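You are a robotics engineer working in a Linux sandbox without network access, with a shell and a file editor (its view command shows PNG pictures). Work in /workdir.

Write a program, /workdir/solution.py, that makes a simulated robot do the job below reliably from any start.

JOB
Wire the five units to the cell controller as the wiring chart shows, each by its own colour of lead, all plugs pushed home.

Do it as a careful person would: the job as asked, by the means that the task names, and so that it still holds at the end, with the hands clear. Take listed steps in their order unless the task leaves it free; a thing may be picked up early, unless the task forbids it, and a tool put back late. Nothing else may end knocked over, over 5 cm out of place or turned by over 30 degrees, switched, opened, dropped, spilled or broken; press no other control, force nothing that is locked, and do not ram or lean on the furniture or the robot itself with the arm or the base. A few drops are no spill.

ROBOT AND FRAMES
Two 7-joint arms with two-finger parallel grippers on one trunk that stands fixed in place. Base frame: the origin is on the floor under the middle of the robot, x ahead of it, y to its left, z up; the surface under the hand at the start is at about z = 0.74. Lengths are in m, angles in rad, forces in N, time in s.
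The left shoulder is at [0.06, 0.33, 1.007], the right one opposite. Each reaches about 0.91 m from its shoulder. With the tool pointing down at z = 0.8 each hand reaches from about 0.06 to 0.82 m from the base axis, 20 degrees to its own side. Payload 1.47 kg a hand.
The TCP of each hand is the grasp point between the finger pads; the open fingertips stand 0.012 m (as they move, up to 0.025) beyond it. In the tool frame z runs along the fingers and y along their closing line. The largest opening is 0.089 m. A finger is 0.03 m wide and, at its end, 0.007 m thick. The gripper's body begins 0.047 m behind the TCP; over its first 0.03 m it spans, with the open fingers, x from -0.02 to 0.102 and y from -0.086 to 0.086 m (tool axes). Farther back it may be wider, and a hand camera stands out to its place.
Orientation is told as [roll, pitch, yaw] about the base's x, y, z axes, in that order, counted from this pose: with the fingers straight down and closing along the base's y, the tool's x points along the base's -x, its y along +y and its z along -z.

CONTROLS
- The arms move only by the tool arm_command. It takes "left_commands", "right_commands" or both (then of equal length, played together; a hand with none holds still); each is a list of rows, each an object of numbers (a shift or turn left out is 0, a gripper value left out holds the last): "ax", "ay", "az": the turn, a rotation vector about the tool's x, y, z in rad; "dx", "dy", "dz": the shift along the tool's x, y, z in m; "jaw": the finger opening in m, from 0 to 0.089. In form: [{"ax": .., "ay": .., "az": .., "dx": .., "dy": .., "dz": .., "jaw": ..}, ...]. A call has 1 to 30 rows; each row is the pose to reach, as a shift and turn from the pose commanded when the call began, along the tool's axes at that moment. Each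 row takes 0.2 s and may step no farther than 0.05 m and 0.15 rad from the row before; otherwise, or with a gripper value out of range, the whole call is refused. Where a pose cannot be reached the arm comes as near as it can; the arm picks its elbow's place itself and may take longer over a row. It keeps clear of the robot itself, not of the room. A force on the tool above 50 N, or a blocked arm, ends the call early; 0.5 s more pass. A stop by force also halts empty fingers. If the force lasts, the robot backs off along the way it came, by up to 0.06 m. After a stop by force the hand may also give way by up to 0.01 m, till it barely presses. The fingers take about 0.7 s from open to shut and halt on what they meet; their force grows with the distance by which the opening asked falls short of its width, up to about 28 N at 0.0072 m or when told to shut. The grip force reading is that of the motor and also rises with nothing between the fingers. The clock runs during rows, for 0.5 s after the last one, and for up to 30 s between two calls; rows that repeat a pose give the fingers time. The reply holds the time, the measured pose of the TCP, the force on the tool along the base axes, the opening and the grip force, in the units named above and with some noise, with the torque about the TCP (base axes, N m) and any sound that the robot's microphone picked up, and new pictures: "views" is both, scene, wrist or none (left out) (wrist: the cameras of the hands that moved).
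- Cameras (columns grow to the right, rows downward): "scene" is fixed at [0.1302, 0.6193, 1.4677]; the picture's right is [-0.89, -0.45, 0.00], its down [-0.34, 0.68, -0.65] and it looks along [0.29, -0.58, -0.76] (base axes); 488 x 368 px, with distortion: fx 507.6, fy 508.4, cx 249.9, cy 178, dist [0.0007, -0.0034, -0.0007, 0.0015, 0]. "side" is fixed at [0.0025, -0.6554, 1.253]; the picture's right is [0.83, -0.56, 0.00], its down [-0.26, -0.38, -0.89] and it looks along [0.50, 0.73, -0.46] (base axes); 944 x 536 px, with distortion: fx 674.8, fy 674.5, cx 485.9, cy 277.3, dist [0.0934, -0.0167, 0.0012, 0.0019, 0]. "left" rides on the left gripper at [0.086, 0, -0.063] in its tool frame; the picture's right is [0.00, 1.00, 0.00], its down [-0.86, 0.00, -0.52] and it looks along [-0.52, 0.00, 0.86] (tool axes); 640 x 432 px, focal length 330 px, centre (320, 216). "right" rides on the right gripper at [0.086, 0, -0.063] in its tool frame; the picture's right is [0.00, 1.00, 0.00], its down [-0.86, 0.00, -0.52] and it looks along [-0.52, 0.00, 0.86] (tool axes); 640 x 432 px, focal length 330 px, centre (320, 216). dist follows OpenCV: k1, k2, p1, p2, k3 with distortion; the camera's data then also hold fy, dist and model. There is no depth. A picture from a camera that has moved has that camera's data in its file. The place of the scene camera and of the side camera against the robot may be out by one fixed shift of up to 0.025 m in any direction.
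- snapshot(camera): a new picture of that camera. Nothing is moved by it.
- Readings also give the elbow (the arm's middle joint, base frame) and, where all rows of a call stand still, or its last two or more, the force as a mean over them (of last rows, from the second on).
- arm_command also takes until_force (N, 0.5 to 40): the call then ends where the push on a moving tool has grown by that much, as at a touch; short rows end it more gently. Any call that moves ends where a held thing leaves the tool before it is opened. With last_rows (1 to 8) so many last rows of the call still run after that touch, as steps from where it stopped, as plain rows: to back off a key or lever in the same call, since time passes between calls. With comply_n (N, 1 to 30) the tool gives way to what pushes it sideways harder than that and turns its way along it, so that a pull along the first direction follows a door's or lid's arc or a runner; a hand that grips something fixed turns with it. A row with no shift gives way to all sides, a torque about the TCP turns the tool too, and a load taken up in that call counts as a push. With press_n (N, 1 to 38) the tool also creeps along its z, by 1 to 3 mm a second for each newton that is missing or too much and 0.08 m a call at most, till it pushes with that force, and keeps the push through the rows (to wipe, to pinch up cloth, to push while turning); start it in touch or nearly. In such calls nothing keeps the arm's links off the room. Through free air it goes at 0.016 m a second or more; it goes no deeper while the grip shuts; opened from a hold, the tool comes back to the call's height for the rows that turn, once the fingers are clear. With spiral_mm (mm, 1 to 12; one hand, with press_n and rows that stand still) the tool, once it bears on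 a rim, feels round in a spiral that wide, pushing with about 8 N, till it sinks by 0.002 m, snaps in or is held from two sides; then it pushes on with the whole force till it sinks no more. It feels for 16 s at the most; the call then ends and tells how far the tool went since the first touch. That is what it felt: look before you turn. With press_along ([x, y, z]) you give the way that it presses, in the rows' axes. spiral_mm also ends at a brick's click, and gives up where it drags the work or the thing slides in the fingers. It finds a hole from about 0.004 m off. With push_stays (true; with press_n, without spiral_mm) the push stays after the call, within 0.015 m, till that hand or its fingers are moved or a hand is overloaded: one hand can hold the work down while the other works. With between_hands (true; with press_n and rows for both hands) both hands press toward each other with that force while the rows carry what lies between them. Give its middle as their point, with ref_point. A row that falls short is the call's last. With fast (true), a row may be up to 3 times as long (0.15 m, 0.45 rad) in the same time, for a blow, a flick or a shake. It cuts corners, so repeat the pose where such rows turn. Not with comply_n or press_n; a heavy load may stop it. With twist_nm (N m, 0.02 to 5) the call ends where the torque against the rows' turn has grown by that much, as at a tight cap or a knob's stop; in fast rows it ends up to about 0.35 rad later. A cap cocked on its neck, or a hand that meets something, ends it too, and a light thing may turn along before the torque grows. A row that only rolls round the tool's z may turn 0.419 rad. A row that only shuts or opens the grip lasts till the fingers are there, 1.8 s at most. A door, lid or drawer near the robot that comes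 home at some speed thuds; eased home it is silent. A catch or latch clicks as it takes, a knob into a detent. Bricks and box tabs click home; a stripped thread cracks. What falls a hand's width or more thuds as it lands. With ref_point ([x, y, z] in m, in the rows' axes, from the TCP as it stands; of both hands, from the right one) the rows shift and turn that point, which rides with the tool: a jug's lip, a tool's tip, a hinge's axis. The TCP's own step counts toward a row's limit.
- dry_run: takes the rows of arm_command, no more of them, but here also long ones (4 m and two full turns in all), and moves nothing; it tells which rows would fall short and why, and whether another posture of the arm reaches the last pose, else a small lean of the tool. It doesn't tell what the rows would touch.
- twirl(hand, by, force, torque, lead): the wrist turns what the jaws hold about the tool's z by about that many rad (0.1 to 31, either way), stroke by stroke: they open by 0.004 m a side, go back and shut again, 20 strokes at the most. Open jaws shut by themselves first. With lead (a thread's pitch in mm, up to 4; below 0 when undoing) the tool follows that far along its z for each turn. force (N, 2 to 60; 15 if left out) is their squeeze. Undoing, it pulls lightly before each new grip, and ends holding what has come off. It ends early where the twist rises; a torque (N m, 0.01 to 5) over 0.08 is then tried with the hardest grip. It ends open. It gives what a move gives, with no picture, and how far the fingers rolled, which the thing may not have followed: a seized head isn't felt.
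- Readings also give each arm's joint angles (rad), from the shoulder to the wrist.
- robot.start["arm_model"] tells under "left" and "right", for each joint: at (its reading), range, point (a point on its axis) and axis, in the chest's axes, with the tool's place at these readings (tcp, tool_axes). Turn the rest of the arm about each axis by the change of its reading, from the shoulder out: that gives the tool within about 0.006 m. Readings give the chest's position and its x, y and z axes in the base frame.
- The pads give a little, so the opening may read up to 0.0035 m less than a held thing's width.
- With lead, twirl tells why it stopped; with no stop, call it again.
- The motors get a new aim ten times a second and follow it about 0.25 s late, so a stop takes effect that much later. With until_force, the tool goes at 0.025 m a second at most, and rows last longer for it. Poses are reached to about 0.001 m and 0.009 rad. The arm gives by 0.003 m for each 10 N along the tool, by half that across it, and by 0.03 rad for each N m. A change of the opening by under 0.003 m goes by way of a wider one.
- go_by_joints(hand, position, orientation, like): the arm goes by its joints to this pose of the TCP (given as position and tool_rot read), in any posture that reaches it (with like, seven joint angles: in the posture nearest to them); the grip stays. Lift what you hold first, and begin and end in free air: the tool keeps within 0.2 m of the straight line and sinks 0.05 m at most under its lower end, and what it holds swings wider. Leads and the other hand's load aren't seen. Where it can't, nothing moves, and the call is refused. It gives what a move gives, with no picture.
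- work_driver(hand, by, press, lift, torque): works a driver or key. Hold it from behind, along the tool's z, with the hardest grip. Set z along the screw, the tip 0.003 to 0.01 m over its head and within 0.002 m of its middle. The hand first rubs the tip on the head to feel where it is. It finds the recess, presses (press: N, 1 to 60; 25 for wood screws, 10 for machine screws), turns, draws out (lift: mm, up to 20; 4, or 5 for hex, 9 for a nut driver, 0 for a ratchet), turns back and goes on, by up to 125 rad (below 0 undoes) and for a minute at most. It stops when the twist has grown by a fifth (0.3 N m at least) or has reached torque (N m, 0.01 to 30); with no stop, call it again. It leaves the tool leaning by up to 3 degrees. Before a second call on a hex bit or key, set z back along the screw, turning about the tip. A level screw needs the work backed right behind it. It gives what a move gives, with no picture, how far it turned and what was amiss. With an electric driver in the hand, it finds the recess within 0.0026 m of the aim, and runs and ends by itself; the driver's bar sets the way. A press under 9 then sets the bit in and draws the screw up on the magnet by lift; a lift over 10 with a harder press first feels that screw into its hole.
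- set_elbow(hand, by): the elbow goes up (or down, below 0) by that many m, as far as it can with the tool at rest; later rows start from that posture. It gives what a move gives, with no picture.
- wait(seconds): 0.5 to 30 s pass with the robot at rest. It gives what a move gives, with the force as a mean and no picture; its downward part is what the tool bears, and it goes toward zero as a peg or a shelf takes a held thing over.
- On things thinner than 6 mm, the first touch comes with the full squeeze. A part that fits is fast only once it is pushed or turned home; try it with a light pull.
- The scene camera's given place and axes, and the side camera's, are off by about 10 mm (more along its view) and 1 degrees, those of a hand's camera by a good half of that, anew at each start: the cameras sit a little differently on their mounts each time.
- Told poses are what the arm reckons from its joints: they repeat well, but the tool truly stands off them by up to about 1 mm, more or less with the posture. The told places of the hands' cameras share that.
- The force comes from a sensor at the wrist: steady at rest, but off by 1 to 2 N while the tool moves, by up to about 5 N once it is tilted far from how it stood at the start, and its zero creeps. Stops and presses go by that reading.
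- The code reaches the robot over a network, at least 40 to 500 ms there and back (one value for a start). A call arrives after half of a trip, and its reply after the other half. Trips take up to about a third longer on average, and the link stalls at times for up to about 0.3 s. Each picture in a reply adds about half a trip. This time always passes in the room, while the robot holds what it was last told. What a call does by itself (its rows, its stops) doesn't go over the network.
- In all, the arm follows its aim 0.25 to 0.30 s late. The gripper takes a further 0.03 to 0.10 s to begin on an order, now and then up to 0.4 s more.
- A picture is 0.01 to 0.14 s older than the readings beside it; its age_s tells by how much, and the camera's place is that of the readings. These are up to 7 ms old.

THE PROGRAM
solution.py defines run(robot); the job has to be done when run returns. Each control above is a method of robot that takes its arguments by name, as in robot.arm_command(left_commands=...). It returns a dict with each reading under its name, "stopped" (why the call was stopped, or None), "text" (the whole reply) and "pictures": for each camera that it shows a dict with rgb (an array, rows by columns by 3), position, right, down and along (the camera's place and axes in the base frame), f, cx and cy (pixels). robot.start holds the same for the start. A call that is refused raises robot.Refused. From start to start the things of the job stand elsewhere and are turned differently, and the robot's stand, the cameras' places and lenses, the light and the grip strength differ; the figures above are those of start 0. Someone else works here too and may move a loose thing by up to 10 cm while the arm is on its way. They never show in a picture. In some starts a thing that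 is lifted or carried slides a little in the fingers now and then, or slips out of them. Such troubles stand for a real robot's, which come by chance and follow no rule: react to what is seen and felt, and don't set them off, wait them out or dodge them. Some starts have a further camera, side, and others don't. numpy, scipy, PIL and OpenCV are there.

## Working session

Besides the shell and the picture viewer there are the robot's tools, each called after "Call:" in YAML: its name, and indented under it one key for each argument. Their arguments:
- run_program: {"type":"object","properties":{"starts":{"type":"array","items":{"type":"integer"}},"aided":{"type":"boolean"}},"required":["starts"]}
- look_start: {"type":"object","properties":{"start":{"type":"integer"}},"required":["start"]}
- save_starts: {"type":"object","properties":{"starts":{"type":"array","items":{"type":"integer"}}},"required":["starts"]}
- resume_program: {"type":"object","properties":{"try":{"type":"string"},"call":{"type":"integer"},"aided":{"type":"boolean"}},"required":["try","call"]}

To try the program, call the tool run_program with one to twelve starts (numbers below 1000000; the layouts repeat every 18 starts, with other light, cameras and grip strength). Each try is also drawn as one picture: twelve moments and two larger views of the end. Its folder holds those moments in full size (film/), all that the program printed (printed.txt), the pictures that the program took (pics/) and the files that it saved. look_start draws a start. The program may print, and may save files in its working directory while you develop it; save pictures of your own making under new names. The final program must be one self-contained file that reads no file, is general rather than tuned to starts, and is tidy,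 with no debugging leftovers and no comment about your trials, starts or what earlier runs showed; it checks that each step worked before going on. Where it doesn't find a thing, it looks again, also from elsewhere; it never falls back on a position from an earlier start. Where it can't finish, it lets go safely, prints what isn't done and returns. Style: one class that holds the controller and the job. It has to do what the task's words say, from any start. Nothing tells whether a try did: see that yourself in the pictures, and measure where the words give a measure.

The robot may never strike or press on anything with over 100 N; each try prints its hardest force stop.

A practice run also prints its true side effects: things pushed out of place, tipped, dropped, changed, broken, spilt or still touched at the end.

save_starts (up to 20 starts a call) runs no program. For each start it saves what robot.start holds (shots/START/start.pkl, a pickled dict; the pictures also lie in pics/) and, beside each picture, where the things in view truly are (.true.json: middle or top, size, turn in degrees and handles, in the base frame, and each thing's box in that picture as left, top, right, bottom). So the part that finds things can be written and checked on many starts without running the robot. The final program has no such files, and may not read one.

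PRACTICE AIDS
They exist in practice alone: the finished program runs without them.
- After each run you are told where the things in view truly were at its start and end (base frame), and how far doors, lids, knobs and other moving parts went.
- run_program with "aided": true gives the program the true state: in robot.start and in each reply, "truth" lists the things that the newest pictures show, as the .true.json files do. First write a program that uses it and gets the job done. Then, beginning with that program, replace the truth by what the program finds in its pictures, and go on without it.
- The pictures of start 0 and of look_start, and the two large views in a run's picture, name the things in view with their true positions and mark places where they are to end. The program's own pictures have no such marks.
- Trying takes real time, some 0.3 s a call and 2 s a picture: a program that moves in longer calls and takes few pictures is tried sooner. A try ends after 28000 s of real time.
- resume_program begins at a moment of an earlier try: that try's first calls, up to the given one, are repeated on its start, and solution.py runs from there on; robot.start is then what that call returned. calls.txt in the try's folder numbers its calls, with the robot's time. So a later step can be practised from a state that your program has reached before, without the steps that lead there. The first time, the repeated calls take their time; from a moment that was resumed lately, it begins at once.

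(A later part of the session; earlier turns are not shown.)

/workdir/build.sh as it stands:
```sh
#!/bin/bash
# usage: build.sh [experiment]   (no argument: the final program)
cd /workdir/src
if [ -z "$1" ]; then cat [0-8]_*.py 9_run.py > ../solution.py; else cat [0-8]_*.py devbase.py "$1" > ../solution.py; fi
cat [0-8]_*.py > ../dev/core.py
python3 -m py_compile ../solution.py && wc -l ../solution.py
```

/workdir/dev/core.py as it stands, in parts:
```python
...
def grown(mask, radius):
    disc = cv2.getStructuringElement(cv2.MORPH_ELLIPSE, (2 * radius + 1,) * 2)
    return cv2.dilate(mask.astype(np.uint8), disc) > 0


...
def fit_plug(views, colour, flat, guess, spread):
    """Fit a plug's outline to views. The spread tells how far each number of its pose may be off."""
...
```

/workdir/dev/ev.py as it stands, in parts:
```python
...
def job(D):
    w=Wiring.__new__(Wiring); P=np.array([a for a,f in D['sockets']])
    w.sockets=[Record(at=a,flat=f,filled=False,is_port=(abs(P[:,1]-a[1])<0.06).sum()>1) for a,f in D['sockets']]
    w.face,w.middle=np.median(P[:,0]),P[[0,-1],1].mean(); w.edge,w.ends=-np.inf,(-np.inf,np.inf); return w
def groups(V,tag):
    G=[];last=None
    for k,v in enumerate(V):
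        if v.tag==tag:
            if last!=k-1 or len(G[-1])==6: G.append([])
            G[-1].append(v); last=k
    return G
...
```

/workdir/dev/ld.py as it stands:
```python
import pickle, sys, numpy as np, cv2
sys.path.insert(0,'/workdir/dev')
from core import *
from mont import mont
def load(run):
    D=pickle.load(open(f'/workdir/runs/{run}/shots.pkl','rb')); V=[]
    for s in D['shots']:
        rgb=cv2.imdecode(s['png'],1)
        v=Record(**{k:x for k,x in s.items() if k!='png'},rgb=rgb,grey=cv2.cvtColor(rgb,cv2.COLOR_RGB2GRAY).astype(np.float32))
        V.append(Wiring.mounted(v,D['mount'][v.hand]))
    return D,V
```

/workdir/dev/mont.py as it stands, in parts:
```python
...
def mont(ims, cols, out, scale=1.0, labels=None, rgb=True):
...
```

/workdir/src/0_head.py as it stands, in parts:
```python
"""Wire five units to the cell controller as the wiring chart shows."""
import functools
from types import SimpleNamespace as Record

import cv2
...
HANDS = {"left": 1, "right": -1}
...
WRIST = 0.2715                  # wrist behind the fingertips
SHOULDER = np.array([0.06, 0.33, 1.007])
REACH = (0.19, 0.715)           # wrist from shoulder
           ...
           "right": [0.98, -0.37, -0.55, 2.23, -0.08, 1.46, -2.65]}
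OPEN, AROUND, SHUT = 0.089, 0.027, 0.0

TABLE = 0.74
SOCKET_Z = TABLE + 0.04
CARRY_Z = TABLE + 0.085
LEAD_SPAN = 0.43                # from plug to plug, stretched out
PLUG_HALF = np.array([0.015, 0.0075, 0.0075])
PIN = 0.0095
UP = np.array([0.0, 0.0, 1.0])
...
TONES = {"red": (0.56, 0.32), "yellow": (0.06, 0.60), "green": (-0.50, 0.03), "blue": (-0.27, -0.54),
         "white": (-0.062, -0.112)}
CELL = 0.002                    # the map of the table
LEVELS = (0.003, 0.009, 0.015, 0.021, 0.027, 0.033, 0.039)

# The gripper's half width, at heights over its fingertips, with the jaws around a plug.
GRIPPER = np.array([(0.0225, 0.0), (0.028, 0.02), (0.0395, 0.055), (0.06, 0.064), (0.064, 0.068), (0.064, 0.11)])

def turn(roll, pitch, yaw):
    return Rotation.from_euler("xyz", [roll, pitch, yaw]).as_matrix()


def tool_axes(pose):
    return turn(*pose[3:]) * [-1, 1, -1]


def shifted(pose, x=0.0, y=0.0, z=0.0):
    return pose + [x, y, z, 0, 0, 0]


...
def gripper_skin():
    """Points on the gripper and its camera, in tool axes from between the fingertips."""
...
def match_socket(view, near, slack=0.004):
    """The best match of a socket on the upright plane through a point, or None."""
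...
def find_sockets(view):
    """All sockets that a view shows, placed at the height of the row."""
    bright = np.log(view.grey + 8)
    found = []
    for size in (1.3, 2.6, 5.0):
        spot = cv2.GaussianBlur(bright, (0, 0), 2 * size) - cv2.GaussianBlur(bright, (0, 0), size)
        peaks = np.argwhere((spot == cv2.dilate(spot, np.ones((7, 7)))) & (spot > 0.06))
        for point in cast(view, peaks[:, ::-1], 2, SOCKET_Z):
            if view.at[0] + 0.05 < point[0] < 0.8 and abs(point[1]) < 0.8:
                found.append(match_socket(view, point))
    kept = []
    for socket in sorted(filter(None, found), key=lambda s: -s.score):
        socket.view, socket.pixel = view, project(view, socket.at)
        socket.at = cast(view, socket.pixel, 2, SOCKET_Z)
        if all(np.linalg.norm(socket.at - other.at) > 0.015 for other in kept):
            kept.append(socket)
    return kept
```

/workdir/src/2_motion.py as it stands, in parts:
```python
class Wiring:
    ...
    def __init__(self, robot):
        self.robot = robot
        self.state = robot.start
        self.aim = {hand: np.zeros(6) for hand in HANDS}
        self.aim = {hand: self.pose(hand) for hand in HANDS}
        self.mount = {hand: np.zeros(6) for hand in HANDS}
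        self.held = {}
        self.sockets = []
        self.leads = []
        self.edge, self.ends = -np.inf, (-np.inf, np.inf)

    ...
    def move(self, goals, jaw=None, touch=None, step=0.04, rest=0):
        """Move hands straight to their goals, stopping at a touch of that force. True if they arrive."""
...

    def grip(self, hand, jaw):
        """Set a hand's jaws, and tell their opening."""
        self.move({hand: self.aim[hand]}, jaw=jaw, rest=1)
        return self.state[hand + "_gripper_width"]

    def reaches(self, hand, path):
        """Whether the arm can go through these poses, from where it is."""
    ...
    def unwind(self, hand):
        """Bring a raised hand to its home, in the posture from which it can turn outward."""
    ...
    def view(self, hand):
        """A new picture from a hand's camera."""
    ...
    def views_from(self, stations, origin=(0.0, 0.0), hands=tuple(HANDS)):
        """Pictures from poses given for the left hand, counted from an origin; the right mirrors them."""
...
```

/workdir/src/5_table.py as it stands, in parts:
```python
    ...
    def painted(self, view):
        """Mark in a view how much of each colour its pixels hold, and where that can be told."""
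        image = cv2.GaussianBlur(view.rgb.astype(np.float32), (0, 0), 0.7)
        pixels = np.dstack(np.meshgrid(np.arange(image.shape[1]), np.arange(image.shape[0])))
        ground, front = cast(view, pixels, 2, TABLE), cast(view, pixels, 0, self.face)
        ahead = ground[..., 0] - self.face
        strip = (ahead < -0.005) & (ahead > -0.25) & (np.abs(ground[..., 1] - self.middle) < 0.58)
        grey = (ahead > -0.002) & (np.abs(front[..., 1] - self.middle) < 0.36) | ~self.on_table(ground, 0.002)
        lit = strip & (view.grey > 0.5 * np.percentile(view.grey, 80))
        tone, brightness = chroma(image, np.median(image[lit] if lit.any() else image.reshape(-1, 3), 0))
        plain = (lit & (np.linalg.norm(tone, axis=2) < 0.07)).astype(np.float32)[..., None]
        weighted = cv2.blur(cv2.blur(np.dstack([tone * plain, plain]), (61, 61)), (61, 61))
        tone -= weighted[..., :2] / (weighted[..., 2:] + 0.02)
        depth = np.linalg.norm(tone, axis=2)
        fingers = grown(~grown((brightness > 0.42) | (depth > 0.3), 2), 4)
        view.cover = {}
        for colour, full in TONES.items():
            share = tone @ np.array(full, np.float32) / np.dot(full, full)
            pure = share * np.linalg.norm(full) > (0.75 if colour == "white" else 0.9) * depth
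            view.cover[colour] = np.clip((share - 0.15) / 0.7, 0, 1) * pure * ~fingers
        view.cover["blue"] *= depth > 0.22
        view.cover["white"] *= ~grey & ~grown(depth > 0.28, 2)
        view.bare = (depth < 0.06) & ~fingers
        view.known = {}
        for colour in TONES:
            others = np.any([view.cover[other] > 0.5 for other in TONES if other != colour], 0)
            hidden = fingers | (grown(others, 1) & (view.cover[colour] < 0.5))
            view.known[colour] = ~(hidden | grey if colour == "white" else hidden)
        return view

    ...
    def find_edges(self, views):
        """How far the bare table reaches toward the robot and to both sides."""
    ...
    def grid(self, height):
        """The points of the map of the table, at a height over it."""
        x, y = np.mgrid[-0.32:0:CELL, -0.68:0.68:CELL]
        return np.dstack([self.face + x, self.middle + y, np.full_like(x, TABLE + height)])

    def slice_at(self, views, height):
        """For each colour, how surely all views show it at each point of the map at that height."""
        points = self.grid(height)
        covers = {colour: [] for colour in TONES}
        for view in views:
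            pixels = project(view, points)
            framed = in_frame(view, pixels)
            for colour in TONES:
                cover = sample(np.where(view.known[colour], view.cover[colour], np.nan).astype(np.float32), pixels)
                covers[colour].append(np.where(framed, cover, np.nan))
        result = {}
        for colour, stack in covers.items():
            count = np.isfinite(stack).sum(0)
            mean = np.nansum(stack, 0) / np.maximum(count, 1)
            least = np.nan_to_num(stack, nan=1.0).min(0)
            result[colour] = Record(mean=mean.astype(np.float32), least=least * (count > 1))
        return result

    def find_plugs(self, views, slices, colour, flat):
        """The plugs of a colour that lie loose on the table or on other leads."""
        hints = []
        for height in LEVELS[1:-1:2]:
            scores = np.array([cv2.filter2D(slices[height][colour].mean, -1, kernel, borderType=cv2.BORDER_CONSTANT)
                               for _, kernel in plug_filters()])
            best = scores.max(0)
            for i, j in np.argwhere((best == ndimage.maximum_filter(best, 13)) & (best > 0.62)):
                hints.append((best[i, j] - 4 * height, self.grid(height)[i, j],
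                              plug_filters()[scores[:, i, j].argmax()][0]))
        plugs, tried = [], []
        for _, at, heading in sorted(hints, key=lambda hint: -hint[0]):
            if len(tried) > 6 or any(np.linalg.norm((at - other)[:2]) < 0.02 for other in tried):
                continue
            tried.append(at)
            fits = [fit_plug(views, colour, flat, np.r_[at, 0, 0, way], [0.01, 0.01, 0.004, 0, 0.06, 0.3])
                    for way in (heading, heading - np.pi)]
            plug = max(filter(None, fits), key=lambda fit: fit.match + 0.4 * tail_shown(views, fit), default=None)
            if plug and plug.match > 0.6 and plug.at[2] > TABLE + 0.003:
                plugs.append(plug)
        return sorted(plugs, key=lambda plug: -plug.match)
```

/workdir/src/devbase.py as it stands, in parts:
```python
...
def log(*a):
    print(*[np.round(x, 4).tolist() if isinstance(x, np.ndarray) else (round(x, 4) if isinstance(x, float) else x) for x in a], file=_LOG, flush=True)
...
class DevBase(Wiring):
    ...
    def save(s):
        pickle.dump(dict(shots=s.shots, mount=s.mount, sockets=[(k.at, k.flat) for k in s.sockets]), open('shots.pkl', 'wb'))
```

View /workdir/tmp/a.png

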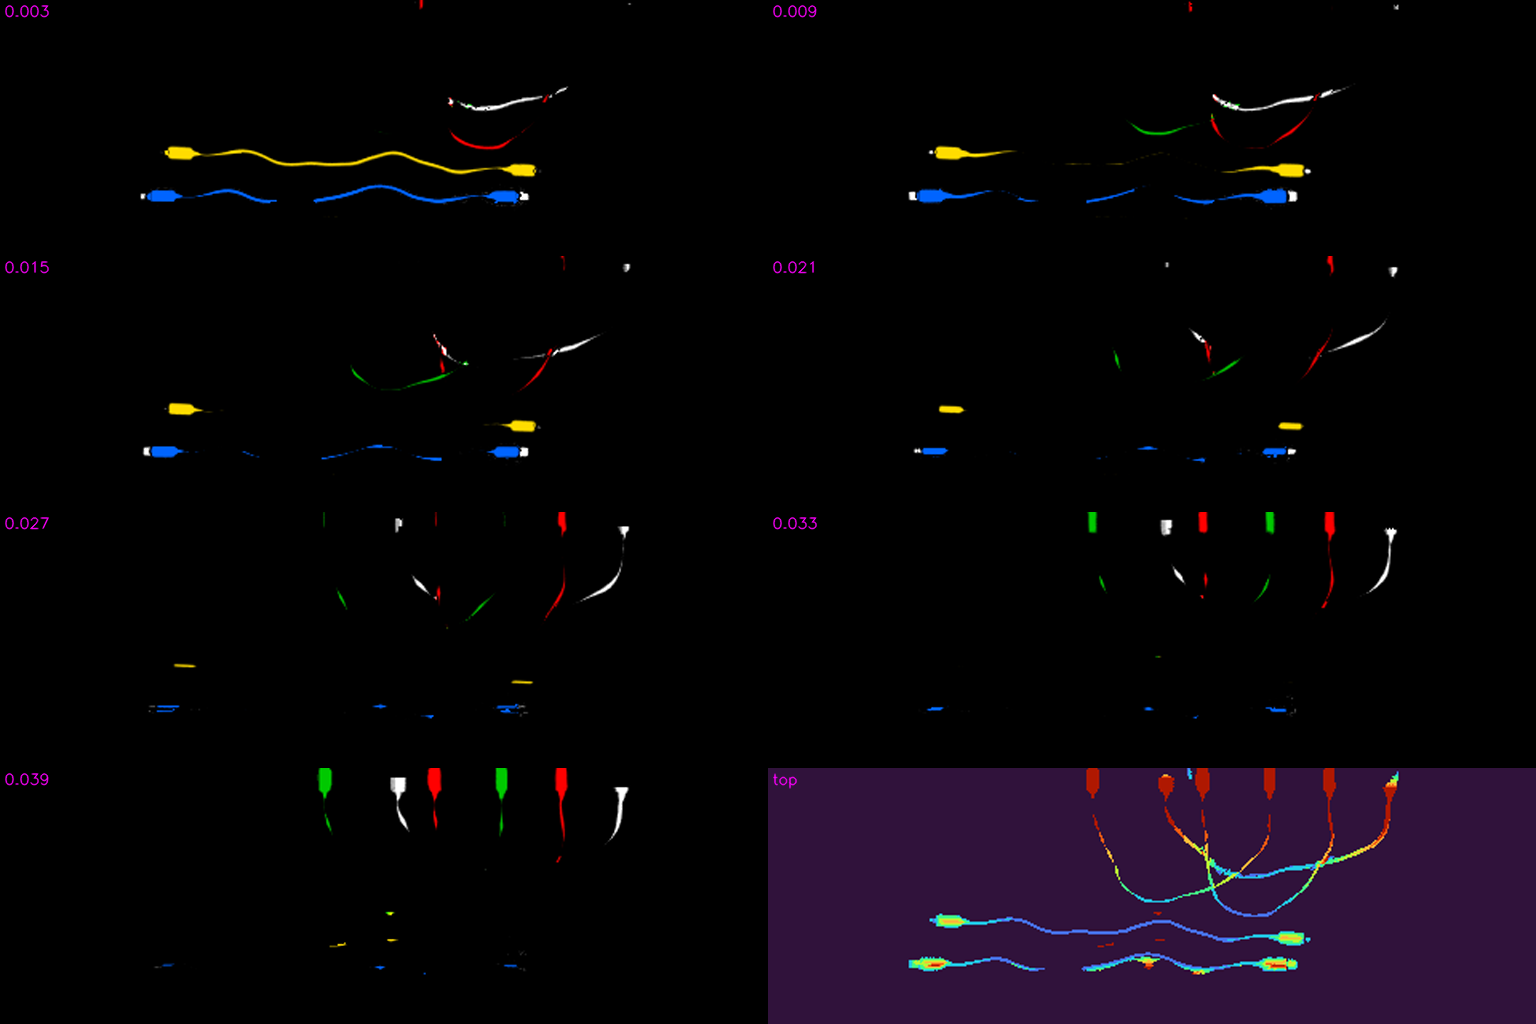

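```bash
cd /workdir/src
python3 - <<'EOF'
s=open('0_head.py').read()
s=s.replace("OPEN, AROUND, SHUT = 0.089, 0.027, 0.0","OPEN, AROUND, SHUT = 0.089, 0.022, 0.0")
s=s.replace("GRIPPER = np.array([(0.0225, 0.0), (0.028, 0.02), (0.0395, 0.055), (0.06, 0.064), (0.064, 0.068), (0.064, 0.11)])","GRIPPER = np.array([(0.0195, 0.0), (0.026, 0.02), (0.0375, 0.055), (0.058, 0.064), (0.063, 0.068), (0.063, 0.11)])")
s=s.replace('''CARRY_Z = TABLE + 0.085
''','''CARRY_Z = TABLE + 0.085
CLEAR_Z = TABLE + 0.14
''')
s=s.replace('''
# The gripper's half width''','''LOOKOUTS = [(-0.07, 0.14, 0.95, 0, 0.45, 0.1), (-0.14, 0.32, 0.97, 0, 0.25, 0.25), (-0.23, 0.16, 0.93, 0, -0.1, 0)]

# The gripper's half width''')
s=s.replace('''def shifted(''','''def other(hand):
    return "left" if hand == "right" else "right"


def outward(hand, heading):
    """A heading as the yaw that this hand comes to by turning outward."""
    return HANDS[hand] * ((HANDS[hand] * heading + 1.2) % (2 * np.pi) - 1.2)


def backed(pose, distance):
    """A pose drawn back along the fingers."""
    return shifted(pose, *(-distance * tool_axes(pose)[:, 2]))


def shifted(''')
s=s.replace("for other in kept","for known in kept").replace("socket.at - other.at) > 0.015","socket.at - known.at) > 0.015")
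s=s.replace("import functools\n","import functools\nimport itertools\n")
open('0_head.py','w').write(s)

s=open('2_motion.py').read()
s=s.replace('''    def grip(self, hand, jaw):''','''    def feel(self, goals, force):
        """Move gently, going on after a stop for as long as that gains ground. True on arrival."""
        for _ in range(5):
            before = np.array([self.pose(hand) for hand in goals])
            if self.move(goals, touch=force, step=0.02):
                return True
            gained = np.abs([self.pose(hand) for hand in goals] - before)[:, :3].max()
            if gained < 0.003 or not all(map(self.holds, self.held)):
                break
        return False

    def holds(self, hand):
        return self.state[hand + "_gripper_width"] > 0.011

    def grip(self, hand, jaw):''')
s=s.replace('''        self.edge, self.ends''','''        self.heights = {}
        self.misses = []
        self.in_work = None
        self.edge, self.ends''')
open('2_motion.py','w').write(s)

s=open('5_table.py').read()
s=s.replace('''[view.cover[other] > 0.5 for other in TONES if other != colour]''','''[view.cover[name] > 0.5 for name in TONES if name != colour]''')
s=s.replace('''any(np.linalg.norm((at - other)[:2]) < 0.02 for other in tried)''','''any(np.linalg.norm((at - known)[:2]) < 0.02 for known in tried)''')
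s=s.replace("least=least * (count > 1))","least=least * (count > (height > LEVELS[0])))")
s=s.replace('''            if plug and plug.match > 0.6 and plug.at[2] > TABLE + 0.003:
                plugs.append(plug)
''','''            if plug and plug.match > 0.65 and plug.at[2] > TABLE + 0.003:
                level = fit_plug(views, colour, flat, np.r_[plug.at[:2], TABLE + PLUG_HALF[2], 0, 0, plug.heading],
                                 [0.005, 0.005, 0, 0, 0, 0.2])
                lies_level = level and level.match > plug.match - (0.08 if colour == "white" else 0.04)
                plugs.append(level if lies_level else plug)
''')
s+='''    def look(self, offset=0.0):
        """Find out how all leads lie, and whether the plugs that were put in are still there."""
        views = self.views_from(LOOKOUTS, (self.face, self.middle + offset))
        if np.isinf(self.edge):
            self.find_edges([self.painted(view) for view in views])
        views = [self.painted(view) for view in views]
        slices = {height: self.slice_at(views, height) for height in LEVELS}
        for lead in self.leads:
            shown = np.array([slices[height][lead.colour].least for height in LEVELS])
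            weights = shown * (shown > 0.25) + 1e-9
            self.heights[lead.colour] = np.tensordot(LEVELS, weights, 1) / weights.sum(0) * (shown.max(0) > 0.4)
            for socket in lead.sockets.values():
                socket.filled = socket.filled and not any(match_socket(view, socket.at) for view in views)
            seats = [socket.at - [PLUG_HALF[0], 0, 0] for socket in lead.sockets.values() if socket.filled]
            plugs = self.find_plugs(views, slices, lead.colour, lead.flat) if len(seats) < 2 else []
            lead.loose = [plug for plug in plugs if all(np.linalg.norm(plug.at - seat) > 0.02 for seat in seats)]
        return views

    def others(self, colour):
        """The map of the heights at which the leads of other colours lie."""
        return np.max([heights for name, heights in self.heights.items() if name != colour], 0)

    def read_map(self, chart, points):
        """A map's values under points."""
        cells = np.rint((points[..., :2] - self.grid(0)[0, 0, :2]) / CELL).astype(int)
        cells = np.clip(cells, 0, np.array(chart.shape) - 1)
        return chart[cells[..., 0], cells[..., 1]]

    def lies_on(self, upper, lower):
        """Whether one lead lies across another."""
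        maps = [self.heights[lead.colour] for lead in (upper, lower)]
        crossings, count = ndimage.label(grown(maps[0] > 0, 2) & grown(maps[1] > 0, 2))
        for label in range(1, count + 1):
            around = grown(crossings == label, 3)
            top, bottom = [np.median(heights[around & (heights > 0)]) for heights in maps]
            if top > bottom + 0.0012:
                return True
        return False

'''
open('5_table.py','w').write(s)
EOF
cat > 6_hands.py <<'EOF'
    # -------------------------------------------------------------- grasping

    def box_gap(self, pose):
        """How far the gripper keeps from the boxes and from what stands on them."""
        points = pose[:3] + gripper_skin() @ tool_axes(pose).T
        gaps = []
        for socket in self.sockets:
            x, y, z = (points - socket.at * [1, 1, 0] - TABLE * UP).T
            blocks = [(0, 0.031, 0.092)] if socket.is_port else [(0, 0.031, 0.07), (0.004, 0.026, 0.087),
                                                                 (0.013, 0.02, 0.115)]
            gaps += [np.max([front - x, np.abs(y) - half, z - top], 0).min() for front, half, top in blocks]
        return min(gaps)

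    @staticmethod
    def wrist_gap(hand, wrist):
        """How far places of the wrist lie inside the arm's reach."""
        distance = np.linalg.norm(wrist - SHOULDER * [1, HANDS[hand], 1], axis=-1)
        return np.minimum(distance - REACH[0], REACH[1] - distance)

    def clutter(self, plug):
        """What other leads put in the way of the fingers: a flat cable, a raised thing, a thing on top."""
        along, across = np.mgrid[-0.021:0.014:CELL, -0.022:0.023:CELL]
        points = plug.at + np.dstack([along, across, 0 * along]) @ turn(0, 0, plug.heading).T
        heights = self.read_map(self.others(plug.colour), points)
        beside = np.abs(across) > 0.009
        return [marks.sum() > 2 for marks in (beside & (heights > 0), beside & (heights > 0.007),
                                              ~beside & (heights > plug.at[2] - TABLE + 0.005))]

    def plan_grasp(self, hand, plug):
        """The pose that takes a plug by its sides, leaning no more than the boxes and the arm demand."""
        yaw = outward(hand, plug.heading)
        cable, raised, covered = self.clutter(plug)
        trouble = 0.45 * raised + 0.7 * covered + 0.3 * max(0, -HANDS[hand] * yaw)
        trouble += 0.35 * sum(np.linalg.norm(plug.at - place) < 0.015 for place in self.misses)
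        grasps = []
        for roll in np.radians([0, 5, -5, 9, -9, 13, -13, 16, -16, 19, -19, 22, -22, 24, -24]):
            pose = np.r_[plug.at, roll, plug.pitch, yaw]
            axes = tool_axes(pose)
            floor = max(0.0052, 0.018 * abs(np.sin(roll))) + 0.015 * abs(np.sin(plug.pitch))
            depth = min(0.004, (plug.at[2] - TABLE - floor) / -axes[2, 2])
            pose[:3] += axes @ [0.004, 0, depth]
            gap = self.box_gap(pose)
            reach = self.wrist_gap(hand, pose[:3] - WRIST * axes[:, 2])
            cost = abs(roll) * (1 + cable) + 60 * max(0, 0.004 - gap) + 8 * max(0, 0.02 - reach) + trouble
            easy = abs(roll) < (0.1 if plug.flat else 0.17) and abs(plug.pitch) < 0.2 and gap > 0.002
            if gap > -0.006 and reach > 0:
                grasps.append(Record(plug=plug, pose=pose, depth=depth, cost=cost, easy=easy and trouble < 0.3))
        return min(grasps, key=lambda grasp: grasp.cost - 0.1 * grasp.easy, default=None)

    def park(self, hand):
        """Take an empty hand out of the other's way."""
        self.move({hand: np.r_[self.face - 0.13, self.middle + 0.47 * HANDS[hand], 0.95, 0, 0, 0.8 * HANDS[hand]]})

    def pick_up(self, grasps):
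        """Look at plugs from close by and grip them. True if all are held; else the hands are empty and raised."""
        if len(grasps) == 1:
            self.park(other(*grasps))
        hovers = {hand: backed(grasp.pose, 0.085) for hand, grasp in grasps.items()}
        above = {hand: np.r_[hover[:2], CLEAR_Z, hover[3:]] for hand, hover in hovers.items()}
        for hand, grasp in grasps.items():
            if not self.reaches(hand, [above[hand], hovers[hand], grasp.pose]):
                self.misses.append(grasp.plug.at)
                return False
        ready = self.move(above, jaw=AROUND) and self.move(hovers, rest=1)
        if ready:
            grasps = {hand: self.second_look(hand, grasp) for hand, grasp in grasps.items()}
            ready = all(grasps.values())
        if ready and all(self.take(hand, grasps[hand]) for hand in sorted(grasps, key=lambda h: -grasps[h].cost)):
            return True
        for hand in grasps:
            self.let_go(hand)
        return False

    def second_look(self, hand, grasp):
        """A grasp set right by a picture from above it, or None if the plug is no longer there."""
        old = grasp.plug
        plug = fit_plug([self.painted(self.view(hand))], old.colour, old.flat, old.pose, [0.005, 0.005, 0, 0, 0, 0.2])
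        if plug and plug.match > 0.65 and np.linalg.norm(plug.at - old.at) < 0.012:
            return self.plan_grasp(hand, plug)
        self.misses.append(old.at)
        return None

    def take(self, hand, grasp):
        """Go down round a plug and grip it. True if it is held."""
        lean = abs(np.sin(grasp.pose[3]))
        over = shifted(backed(grasp.pose, 0.004), z=0.012)
        if self.move({hand: shifted(over, z=0.022)}) and self.settle(hand, over, touch=8):
            self.feel({hand: shifted(grasp.pose, z=-0.002 * lean)}, 5)
            short = self.pose(hand)[2] - grasp.pose[2]
            if short < 0.003 and 0.0125 < self.grip(hand, SHUT) < 0.0178:
                self.held[hand] = np.array([-0.004, 0, short - grasp.depth - 0.0005])
                return True
        self.misses.append(grasp.plug.at)
        return False

    def let_go(self, hand):
        """Open a hand a little and raise it clear of the leads and boxes."""
        self.held.pop(hand, None)
        self.grip(hand, AROUND)
        if self.aim[hand][2] < CARRY_Z:
            self.move({hand: backed(self.aim[hand], CARRY_Z - self.aim[hand][2])})
        if self.aim[hand][2] < CLEAR_Z:
            self.move({hand: shifted(self.aim[hand], -0.01, 0, CLEAR_Z - self.aim[hand][2])})

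    def lift(self):
        """Raise the held plugs off the table, giving their cable a little slack."""
        slack = 0.008 * (len(self.held) - 1)
        return self.feel({hand: shifted(backed(self.aim[hand], 0.065), y=-slack * HANDS[hand])
                          for hand in self.held}, 6)

    # ------------------------------------------------------------ laying down

    def awkwardness(self, hand, colour, spots):
        """How hard it would be for a hand to take a plug at these spots of the table."""
        room = self.read_map(ndimage.distance_transform_edt(self.others(colour) == 0) * CELL, spots)
        x, y = spots.T
        from_boxes = np.hypot(self.face - x, np.maximum(np.abs(y - self.middle) - 0.33, 0))
        from_edges = np.min([x - self.edge, y - self.ends[0], self.ends[1] - y], 0)
        reach = self.wrist_gap(hand, np.c_[spots, np.full(len(spots), TABLE + WRIST)])
        lacks = [(10, 0.04 - room), (12, 0.085 - from_boxes), (25, 0.04 - from_edges), (12, 0.03 - reach)]
        return sum(weight * np.maximum(lack, 0) for weight, lack in lacks)

    def lay_down(self, lead, far_end):
        """Put the held plugs of a lead where both its ends are easy to take, drawing a loose end along."""
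        for hand in [hand for hand in self.held if self.grip(hand, SHUT) < 0.011]:
            far_end = self.aim[hand][:2]
            self.let_go(hand)
            self.park(hand)
        if not self.held:
            return
        hand = next(iter(self.held))
        side, here = HANDS[hand], self.aim[hand][:2]
        spots = (np.mgrid[-0.24:-0.07:0.01, -0.64:0.64:0.015].reshape(2, -1).T + [self.face, self.middle])
        corners = np.c_[spots[:, 0], np.full(len(spots), here[1])]
        anchor = lead.sockets[other(hand)]
        if anchor.filled:
            ends = np.tile(anchor.at[:2] - [0.08, 0], (len(spots), 1))
            cost = 10 * np.abs(np.linalg.norm(spots - ends, axis=1) - 0.27)
        else:
            ends = spots - [0, 0.41 * side]
            if len(self.held) == 1:
                ends = np.tile(far_end, (len(spots), 1))
                for place in np.r_[np.linspace(here, corners, 5), np.linspace(corners, spots, 10)]:
                    span = np.linalg.norm(place - ends, axis=1, keepdims=True)
                    ends = ends + (place - ends) * np.maximum(1 - LEAD_SPAN / span, 0)
            cost = np.mean([self.awkwardness(other(hand), lead.colour, ends + jitter)
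                            for jitter in ([0, 0], [0.015, 0], [-0.01, 0], [0, 0.02], [0, -0.02])], 0)
            cost += 5 * np.maximum(0.41 - np.linalg.norm(spots - ends, axis=1), 0)
        headings = np.arctan2(*(spots - ends).T[::-1])
        cost += 3 * self.awkwardness(hand, lead.colour, spots) + 0.3 * np.linalg.norm(spots - here, axis=1)
        cost += 0.5 * np.maximum(np.abs(outward(hand, headings) - side * np.pi / 2) - 0.4, 0)
        best = cost.argmin()
        goals = {hand: np.r_[spots[best], CARRY_Z - 0.015, 0, 0, outward(hand, headings[best])]}
        if len(self.held) == 2:
            goals[other(hand)] = np.r_[ends[best], CARRY_Z - 0.015, 0, 0, -side * np.pi / 2]
        else:
            self.feel({hand: np.r_[corners[best], goals[hand][2:]]}, 6)
        self.feel(goals, 6)
        for hand in goals:
            if self.holds(hand):
                self.move({hand: np.r_[self.aim[hand][:2], TABLE + 0.03, self.aim[hand][3:]]}, step=0.02)
                self.feel({hand: np.r_[self.aim[hand][:2], TABLE + 0.0055, self.aim[hand][3:]]}, 3)
        for hand in goals:
            self.let_go(hand)

    # ------------------------------------------------------------- inserting

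    def press(self, hand, force, **options):
        """Push toward the boxes with a force, the hand otherwise at rest. True if something snaps."""
        along = tool_axes(self.aim[hand])[0].tolist()
        rows = {hand + "_commands": self.rows(hand, [self.aim[hand]] * 8)}
        self.state = self.robot.arm_command(**rows, press_n=force, press_along=along, **options)
        self.aim[hand] = self.pose(hand)
        return "snap" in str(self.state.get("heard"))

    def is_fast(self, hand):
        """Whether the held plug stays in its socket under a light pull."""
        before = self.pose(hand)[0]
        self.move({hand: shifted(self.aim[hand], -0.007)}, touch=3.5, step=0.002)
        return bool(self.state["stopped"]) and self.holds(hand) and before - self.pose(hand)[0] < 0.003

    def insert(self, hand, socket):
        """Push the held plug home in a socket and let go of it. True if it is home."""
        home = np.r_[socket.at - [PLUG_HALF[0], 0, 0] - self.held[hand] * [-1, 1, -1], 0, 0, 0]
        ready = shifted(home, -0.024)
        for width in (5, 8):
            if not (self.feel({hand: ready}, 8) and self.settle(hand, ready) and self.holds(hand)):
                break
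            self.move({hand: home}, touch=5, step=0.008)
            snapped = self.press(hand, 17, spiral_mm=width)
            deep = self.pose(hand)[0] > home[0] - 0.003
            if (snapped or deep) and self.is_fast(hand):
                socket.filled = True
                self.let_go(hand)
                return True
            self.move({hand: np.r_[ready[0], self.aim[hand][1:]]}, step=0.01)
        self.feel({hand: np.r_[self.face - 0.07, self.aim[hand][1], CARRY_Z, 0, 0, 0]}, 8)
        return False

EOF
cat > 7_job.py <<'EOF'
    # ------------------------------------------------------------------ the job

    def wire(self, lead, grasps):
        """Take a lead by its loose plugs and put them in, the one nearer the middle first."""
        if not self.pick_up(grasps):
            return
        places = {hand: lead.sockets[hand].at[1] for hand in grasps}
        order = sorted(grasps, key=lambda hand: abs(places[hand] - self.middle))
        first, last = order[0], order[-1]
        waiting = dict(places)
        if first != last:
            waiting[last] = places[first] + HANDS[last] * max(0.24, abs(places[last] - places[first]))

        def before(y):
            return np.array([self.face - 0.07, y, CARRY_Z, 0, 0, 0])

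        if self.lift() and self.feel({hand: before(y) for hand, y in waiting.items()}, 6):
            if self.insert(first, lead.sockets[first]) and first != last:
                self.move({first: np.r_[self.face - 0.1, places[first] + 0.16 * HANDS[first], CLEAR_Z,
                                        0, 0, 0.3 * HANDS[first]]})
                if self.feel({last: before(places[last])}, 6):
                    self.insert(last, lead.sockets[last])
        if self.held:
            lead.setbacks += 1
            if len(self.held) == 1:
                self.park(other(*self.held))
            self.lay_down(lead, None)

    def shift(self, lead, grasps):
        """Take a lead by one plug and lay it where both plugs are easy to take."""
        (hand, grasp), = grasps.items()
        ends = [plug.at for plug in lead.loose if plug is not grasp.plug]
        ends.append(grasp.plug.at - LEAD_SPAN * turn(0, 0, grasp.plug.heading)[:, 0])
        lead.setbacks += 0.5
        if self.pick_up(grasps):
            self.lift()
            self.lay_down(lead, ends[0][:2])

    def plan(self, lead):
        """The next step for a lead, or None if none of its plugs can be taken."""
        hands = [hand for hand, socket in lead.sockets.items() if not socket.filled]
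        plugs = lead.loose[:len(hands)]
        grasps = {(hand, index): self.plan_grasp(hand, plug) for hand in hands for index, plug in enumerate(plugs)}
        for indices in itertools.permutations(range(len(plugs)), len(hands)):
            chosen = {hand: grasps[hand, index] for hand, index in zip(hands, indices)}
            if all(grasp and grasp.easy for grasp in chosen.values()):
                if len(hands) == 1 or chosen["left"].pose[1] - chosen["right"].pose[1] > 0.28:
                    return Record(act=self.wire, lead=lead, grasps=chosen, cost=0.0)
        steps = [Record(act=self.shift, lead=lead, grasps={hand: grasp}, cost=grasp.cost)
                 for (hand, _), grasp in grasps.items() if grasp]
        return min(steps, key=lambda step: step.cost, default=None)

    def next_step(self):
        """The step for the lead that is most in the way: on top of others, or nearest the boxes."""
        unfinished = [lead for lead in self.leads if not all(socket.filled for socket in lead.sockets.values())]

        def rank(step):
            buried = sum(self.lies_on(lead, step.lead) for lead in unfinished if lead is not step.lead)
            distance = self.face - np.mean([plug.at[0] for plug in step.lead.loose[:2]])
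            return (0.5 * buried + 4 * distance + 2 * max(0, step.cost - 0.6)
                    + 0.4 * step.lead.setbacks - (step.lead is self.in_work))

        return min(filter(None, map(self.plan, unfinished)), key=rank, default=None)

    def run(self):
        for hand in HANDS:
            self.unwind(hand)
        self.read_chart(self.survey())
        offsets = itertools.cycle((0.08, -0.08, 0.0))
        offset = 0.0
        for _ in range(self.ROUNDS):
            self.look(offset)
            if all(socket.filled for socket in self.sockets):
                break
            step = self.next_step()
            if step:
                self.in_work = step.lead
                step.act(step.lead, step.grasps)
            offset = 0.0 if step else next(offsets)

EOF
cat > exp3.py <<'EOF'
MAP={'blue':(0,2),'green':(3,7),'yellow':(1,4),'white':(5,9),'red':(6,8)}
class Dev(DevBase):
    ROUNDS=14
    def fmt(s,c,at,h,t): return '%s(%.0f,%.0f,%.0f h%.0f p%.0f)'%(c[0],(s.face-at[0])*1000,(at[1]-s.middle)*1000,(at[2]-TABLE)*1000,(np.degrees(h)+180)%360-180,t)
    def tshow(s,views,c=None):
        L=[]
        for v in views:
            for t in v.truth or []:
                if 'plug' in t['name'] and c in(None,t['name'].split()[0]) and all(q['name']!=t['name'] or np.linalg.norm(np.subtract(q['centre'],t['centre']))>0.008 for q in L): L.append(t)
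        if L: log('  TRUTH',' '.join(s.fmt(t['name'],t['centre'],np.radians(t['yaw']+90),t['tilt']-90) for t in sorted(L,key=lambda t:(t['name'],-t['centre'][1]))))
    if not hasattr(Wiring,'read_chart'):
      def read_chart(s,views):
        s.leads=[Record(colour=c,sockets=dict(zip(HANDS,[s.sockets[k] for k in ks])),flat=c=='blue',loose=[],setbacks=0) for c,ks in MAP.items()]
    def survey(s):
        s.tag='survey'; r=super().survey(); log('  SOCKETS',len(s.sockets),s.face,s.middle); return r
    def look(s,*a):
        s.tag='look'; V=super().look(*a); s.tshow(V)
        log('  FOUND',' '.join(s.fmt(p.colour,p.at,p.heading,np.degrees(p.pitch))+'%.2f'%p.match for l in sorted(s.leads,key=lambda l:l.colour) for p in sorted(l.loose,key=lambda p:-p.at[1])),'filled',''.join(str(int(k.filled)) for k in s.sockets),'over',[a.colour[0]+b.colour[0] for a in s.leads for b in s.leads if a is not b and a.loose and b.loose and s.lies_on(a,b)])
        return V
    def next_step(s):
        st=super().next_step()
        if st: log('== t%.0f'%s.robot.t,st.act.__name__,st.lead.colour,' '.join('%s roll %.0f cost %.2f'%(h,np.degrees(g.pose[3]),g.cost) for h,g in st.grasps.items()),[(s.fmt(p.colour,p.at,p.heading,0)[:9],''.join(str(int(x)) for x in s.clutter(p))) for p in st.lead.loose])
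        else: log('== no step')
        return st
    def second_look(s,h,g):
        s.tag='above'; r=super().second_look(h,g)
        log('  SECOND',h,r and ((r.plug.at-g.plug.at)*1000).round(1).tolist(),r and '%.2f'%r.plug.match); return r
    def take(s,h,g):
        r=super().take(h,g); log('  TAKE',h,r,s.state[h+'_gripper_width'],s.held.get(h)); return r
    def lay_down(s,*a):
        log('  LAY'); return super().lay_down(*a)
    def insert(s,h,k):
        s.sock=k; r=super().insert(h,k); log('  INSERT',h,r); return r
    def settle(s,h,goal,**o):
        r=super().settle(h,goal,**o)
        if h in s.held and s.robot.start.get('truth') is not None:
            s.tag='pre'; v=s.view(h); s.tshow([v],s.in_work.colour); log('  socket',((s.sock.at-[s.face,s.middle,TABLE])*1000).round(1))
        return r
def run(robot):
    d = Dev(robot)
    try: d.run()
    except Exception:
        import traceback; log(traceback.format_exc()); print('CRASH')
    finally: d.save()
    print('filled',''.join(str(int(k.filled)) for k in d.sockets))
EOF
../build.sh exp3.py; cd ..; cat > dev/pl.py <<'EOF'
from ev import *
MAP={'blue':(0,2),'green':(3,7),'yellow':(1,4),'white':(5,9),'red':(6,8)}
def full(D):
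    w=job(D); w.heights={}; w.misses=[]; w.in_work=None; w.held={}
    w.leads=[Record(colour=c,sockets=dict(zip(HANDS,[w.sockets[k] for k in ks])),flat=c=='blue',loose=[],setbacks=0) for c,ks in MAP.items()]
    return w
if __name__=='__main__':
  for r in sys.argv[1:]:
    D,V=load(r); w=full(D); G=groups(V,'look')[0]; w.views_from=lambda *a:G
    t=time.time(); w.look(); st=w.next_step()
    print(r,time.time()-t,st.act.__name__,st.lead.colour,{h:(g.pose.round(3).tolist(),round(g.cost,2)) for h,g in st.grasps.items()},[a.colour[0]+b.colour[0] for a in w.leads for b in w.leads if a is not b and w.lies_on(a,b)])
    print('   ',[(p.colour[0],round(p.at[2]-TABLE,4),round(p.match,2),[int(x) for x in w.clutter(p)]) for l in w.leads for p in l.loose if p.pitch or any(w.clutter(p))])
    if st.act.__name__=='shift':
        (h,g),=st.grasps.items(); w.held={h:0}; w.aim={h:g.pose}; w.grip=lambda *a:0.015; w.holds=lambda h:False; w.let_go=lambda h:0
        w.feel=lambda goals,f:print('    goal',{h:(q-[w.face,w.middle,TABLE,0,0,0]).round(3).tolist() for h,q in goals.items()})
        w.lay_down(st.lead,[p.at[:2] for p in st.lead.loose if p is not g.plug][0])
EOF
python3 dev/pl.py 008_start11 008_start15 008_start7
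```

```text
984 ../solution.py
008_start11 5.754258155822754 wire green {'left': ([0.353, 0.295, 0.745, 0.0, 0.0, 1.607], np.float64(0.0)), 'right': ([0.369, -0.126, 0.745, 0.0, 0.0, -1.554], np.float64(0.0))} ['by', 'gy', 'gw', 'yb', 'yw', 'wr', 'rw']
    [('y', np.float64(0.0075), np.float64(0.92), [1, 0, 0]), ('r', np.float64(0.0075), np.float64(0.89), [1, 1, 1])]
008_start15 5.472939491271973 shift red {'left': ([0.416, -0.027, 0.747, 0.384, 0.0, 4.677], np.float64(0.38))} ['gw', 'yg', 'yw', 'wb', 'wr', 'rw']
    [('y', np.float64(0.0075), np.float64(0.9), [1, 0, 0]), ('w', np.float64(0.0075), np.float64(0.87), [1, 1, 0])]
    goal {'left': [-0.22, -0.1, 0.07, 0.0, 0.0, 4.413]}
    goal {'left': [-0.22, -0.28, 0.07, 0.0, 0.0, 4.413]}
008_start7 6.017858028411865 wire red {'left': ([0.356, 0.076, 0.745, 0.0, 0.0, 1.501], np.float64(0.0)), 'right': ([0.326, -0.343, 0.745, 0.0, 0.0, -1.648], np.float64(0.0))} ['gw', 'yw', 'wb', 'rg', 'rw']
    [('y', np.float64(0.0075), np.float64(0.91), [1, 1, 0])]
```

```bash
cd /workdir/src
python3 - <<'EOF'
s=open('6_hands.py').read()
s=s.replace('''        trouble = 0.45 * raised + 0.7 * covered + 0.3 * max(0, -HANDS[hand] * yaw)
''','''        twist = 0.15 * max(0, abs(HANDS[hand] * yaw - 1.3) - 1.3)
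        trouble = 0.45 * raised + 0.7 * covered + twist
''')
open('6_hands.py','w').write(s)
s=open('5_table.py').read()
s=s.replace('''            lead.loose = [plug for plug in plugs if all(np.linalg.norm(plug.at - seat) > 0.02 for seat in seats)]
        return views
''','''            lead.loose = [plug for plug in plugs if all(np.linalg.norm(plug.at - seat) > 0.02 for seat in seats)]
        self.tidy_maps()
        return views

    def tidy_maps(self):
        """Give each metal pin, which looks white, to its own lead, and wipe out specks."""
        for lead in self.leads:
            for plug in lead.loose[:2]:
                pin = plug.at + 0.021 * turn(*plug.pose[3:])[:, 0]
                distance = np.linalg.norm((self.grid(0) - pin)[..., :2], axis=2)
                if lead.colour != "white" and "white" in self.heights:
                    self.heights["white"][distance < 0.013] = 0
                self.heights[lead.colour][distance < 0.005] = pin[2] - TABLE
        for heights in self.heights.values():
            pieces, count = ndimage.label(grown(heights > 0, 2))
            sizes = np.bincount(pieces[heights > 0], minlength=count + 1)
            heights[sizes[pieces] < 25] = 0
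''')
s=s.replace('''        maps = [self.heights[lead.colour] for lead in (upper, lower)]
        crossings, count = ndimage.label(grown(maps[0] > 0, 2) & grown(maps[1] > 0, 2))''','''        maps = [self.heights[lead.colour] for lead in (upper, lower)]
        crossings, count = ndimage.label(grown(maps[0] > 0, 1) & grown(maps[1] > 0, 1))''')
open('5_table.py','w').write(s)
s=open('../dev/pl.py').read()
s=s.replace("if __name__=='__main__':\n","""def draw(w):
    top=np.max(list(w.heights.values()),0)
    COL={'red':(255,0,0),'yellow':(255,220,0),'green':(0,200,0),'blue':(0,100,255),'white':(255,255,255)}
    a=np.clip(sum((w.heights[c]>0)[...,None]*np.array(COL[c])*0.8 for c in COL),0,255).astype(np.uint8)
    b=cv2.applyColorMap((np.clip(top/0.025,0,1)*255).astype(np.uint8),cv2.COLORMAP_TURBO)[...,::-1]
    return [i[::-1,::-1][:,70:610] for i in(a,b)]
if __name__=='__main__':
  ims=[]
""").replace("st=w.next_step()\n","st=w.next_step(); ims+=draw(w); mont(ims,2,'/workdir/tmp/a.png',1.5)\n")
open('../dev/pl.py','w').write(s)
EOF
../build.sh exp3.py; cd ..; python3 dev/pl.py 008_start11 008_start15 008_start7 | sed 's/np.float64//g'
```

```text
1000 ../solution.py
008_start11 6.487159013748169 shift white {'right': ([0.474, -0.159, 0.747, 0.384, 0.0, -1.602], (0.38))} ['by', 'yb', 'wr']
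    [('y', (0.0075), (0.92), [1, 0, 0]), ('r', (0.0075), (0.89), [1, 1, 1])]
    goal {'right': [-0.22, -0.181, 0.07, 0.0, 0.0, -1.889]}
    goal {'right': [-0.22, -0.355, 0.07, 0.0, 0.0, -1.889]}
008_start15 5.775610685348511 shift red {'right': ([0.416, -0.027, 0.747, 0.384, 0.0, -1.606], (0.38))} ['rw']
    [('y', (0.0075), (0.9), [1, 0, 0]), ('w', (0.0075), (0.87), [1, 1, 0])]
    goal {'right': [-0.19, -0.1, 0.07, 0.0, 0.0, -1.804]}
    goal {'right': [-0.19, -0.325, 0.07, 0.0, 0.0, -1.804]}
008_start7 6.4990973472595215 shift white {'left': ([0.39, 0.268, 0.745, 0.0, 0.0, 1.621], (0.05))} []
    []
    goal {'left': [-0.17, 0.346, 0.07, 0.0, 0.0, 1.805]}
    goal {'left': [-0.17, 0.44, 0.07, 0.0, 0.0, 1.805]}
```

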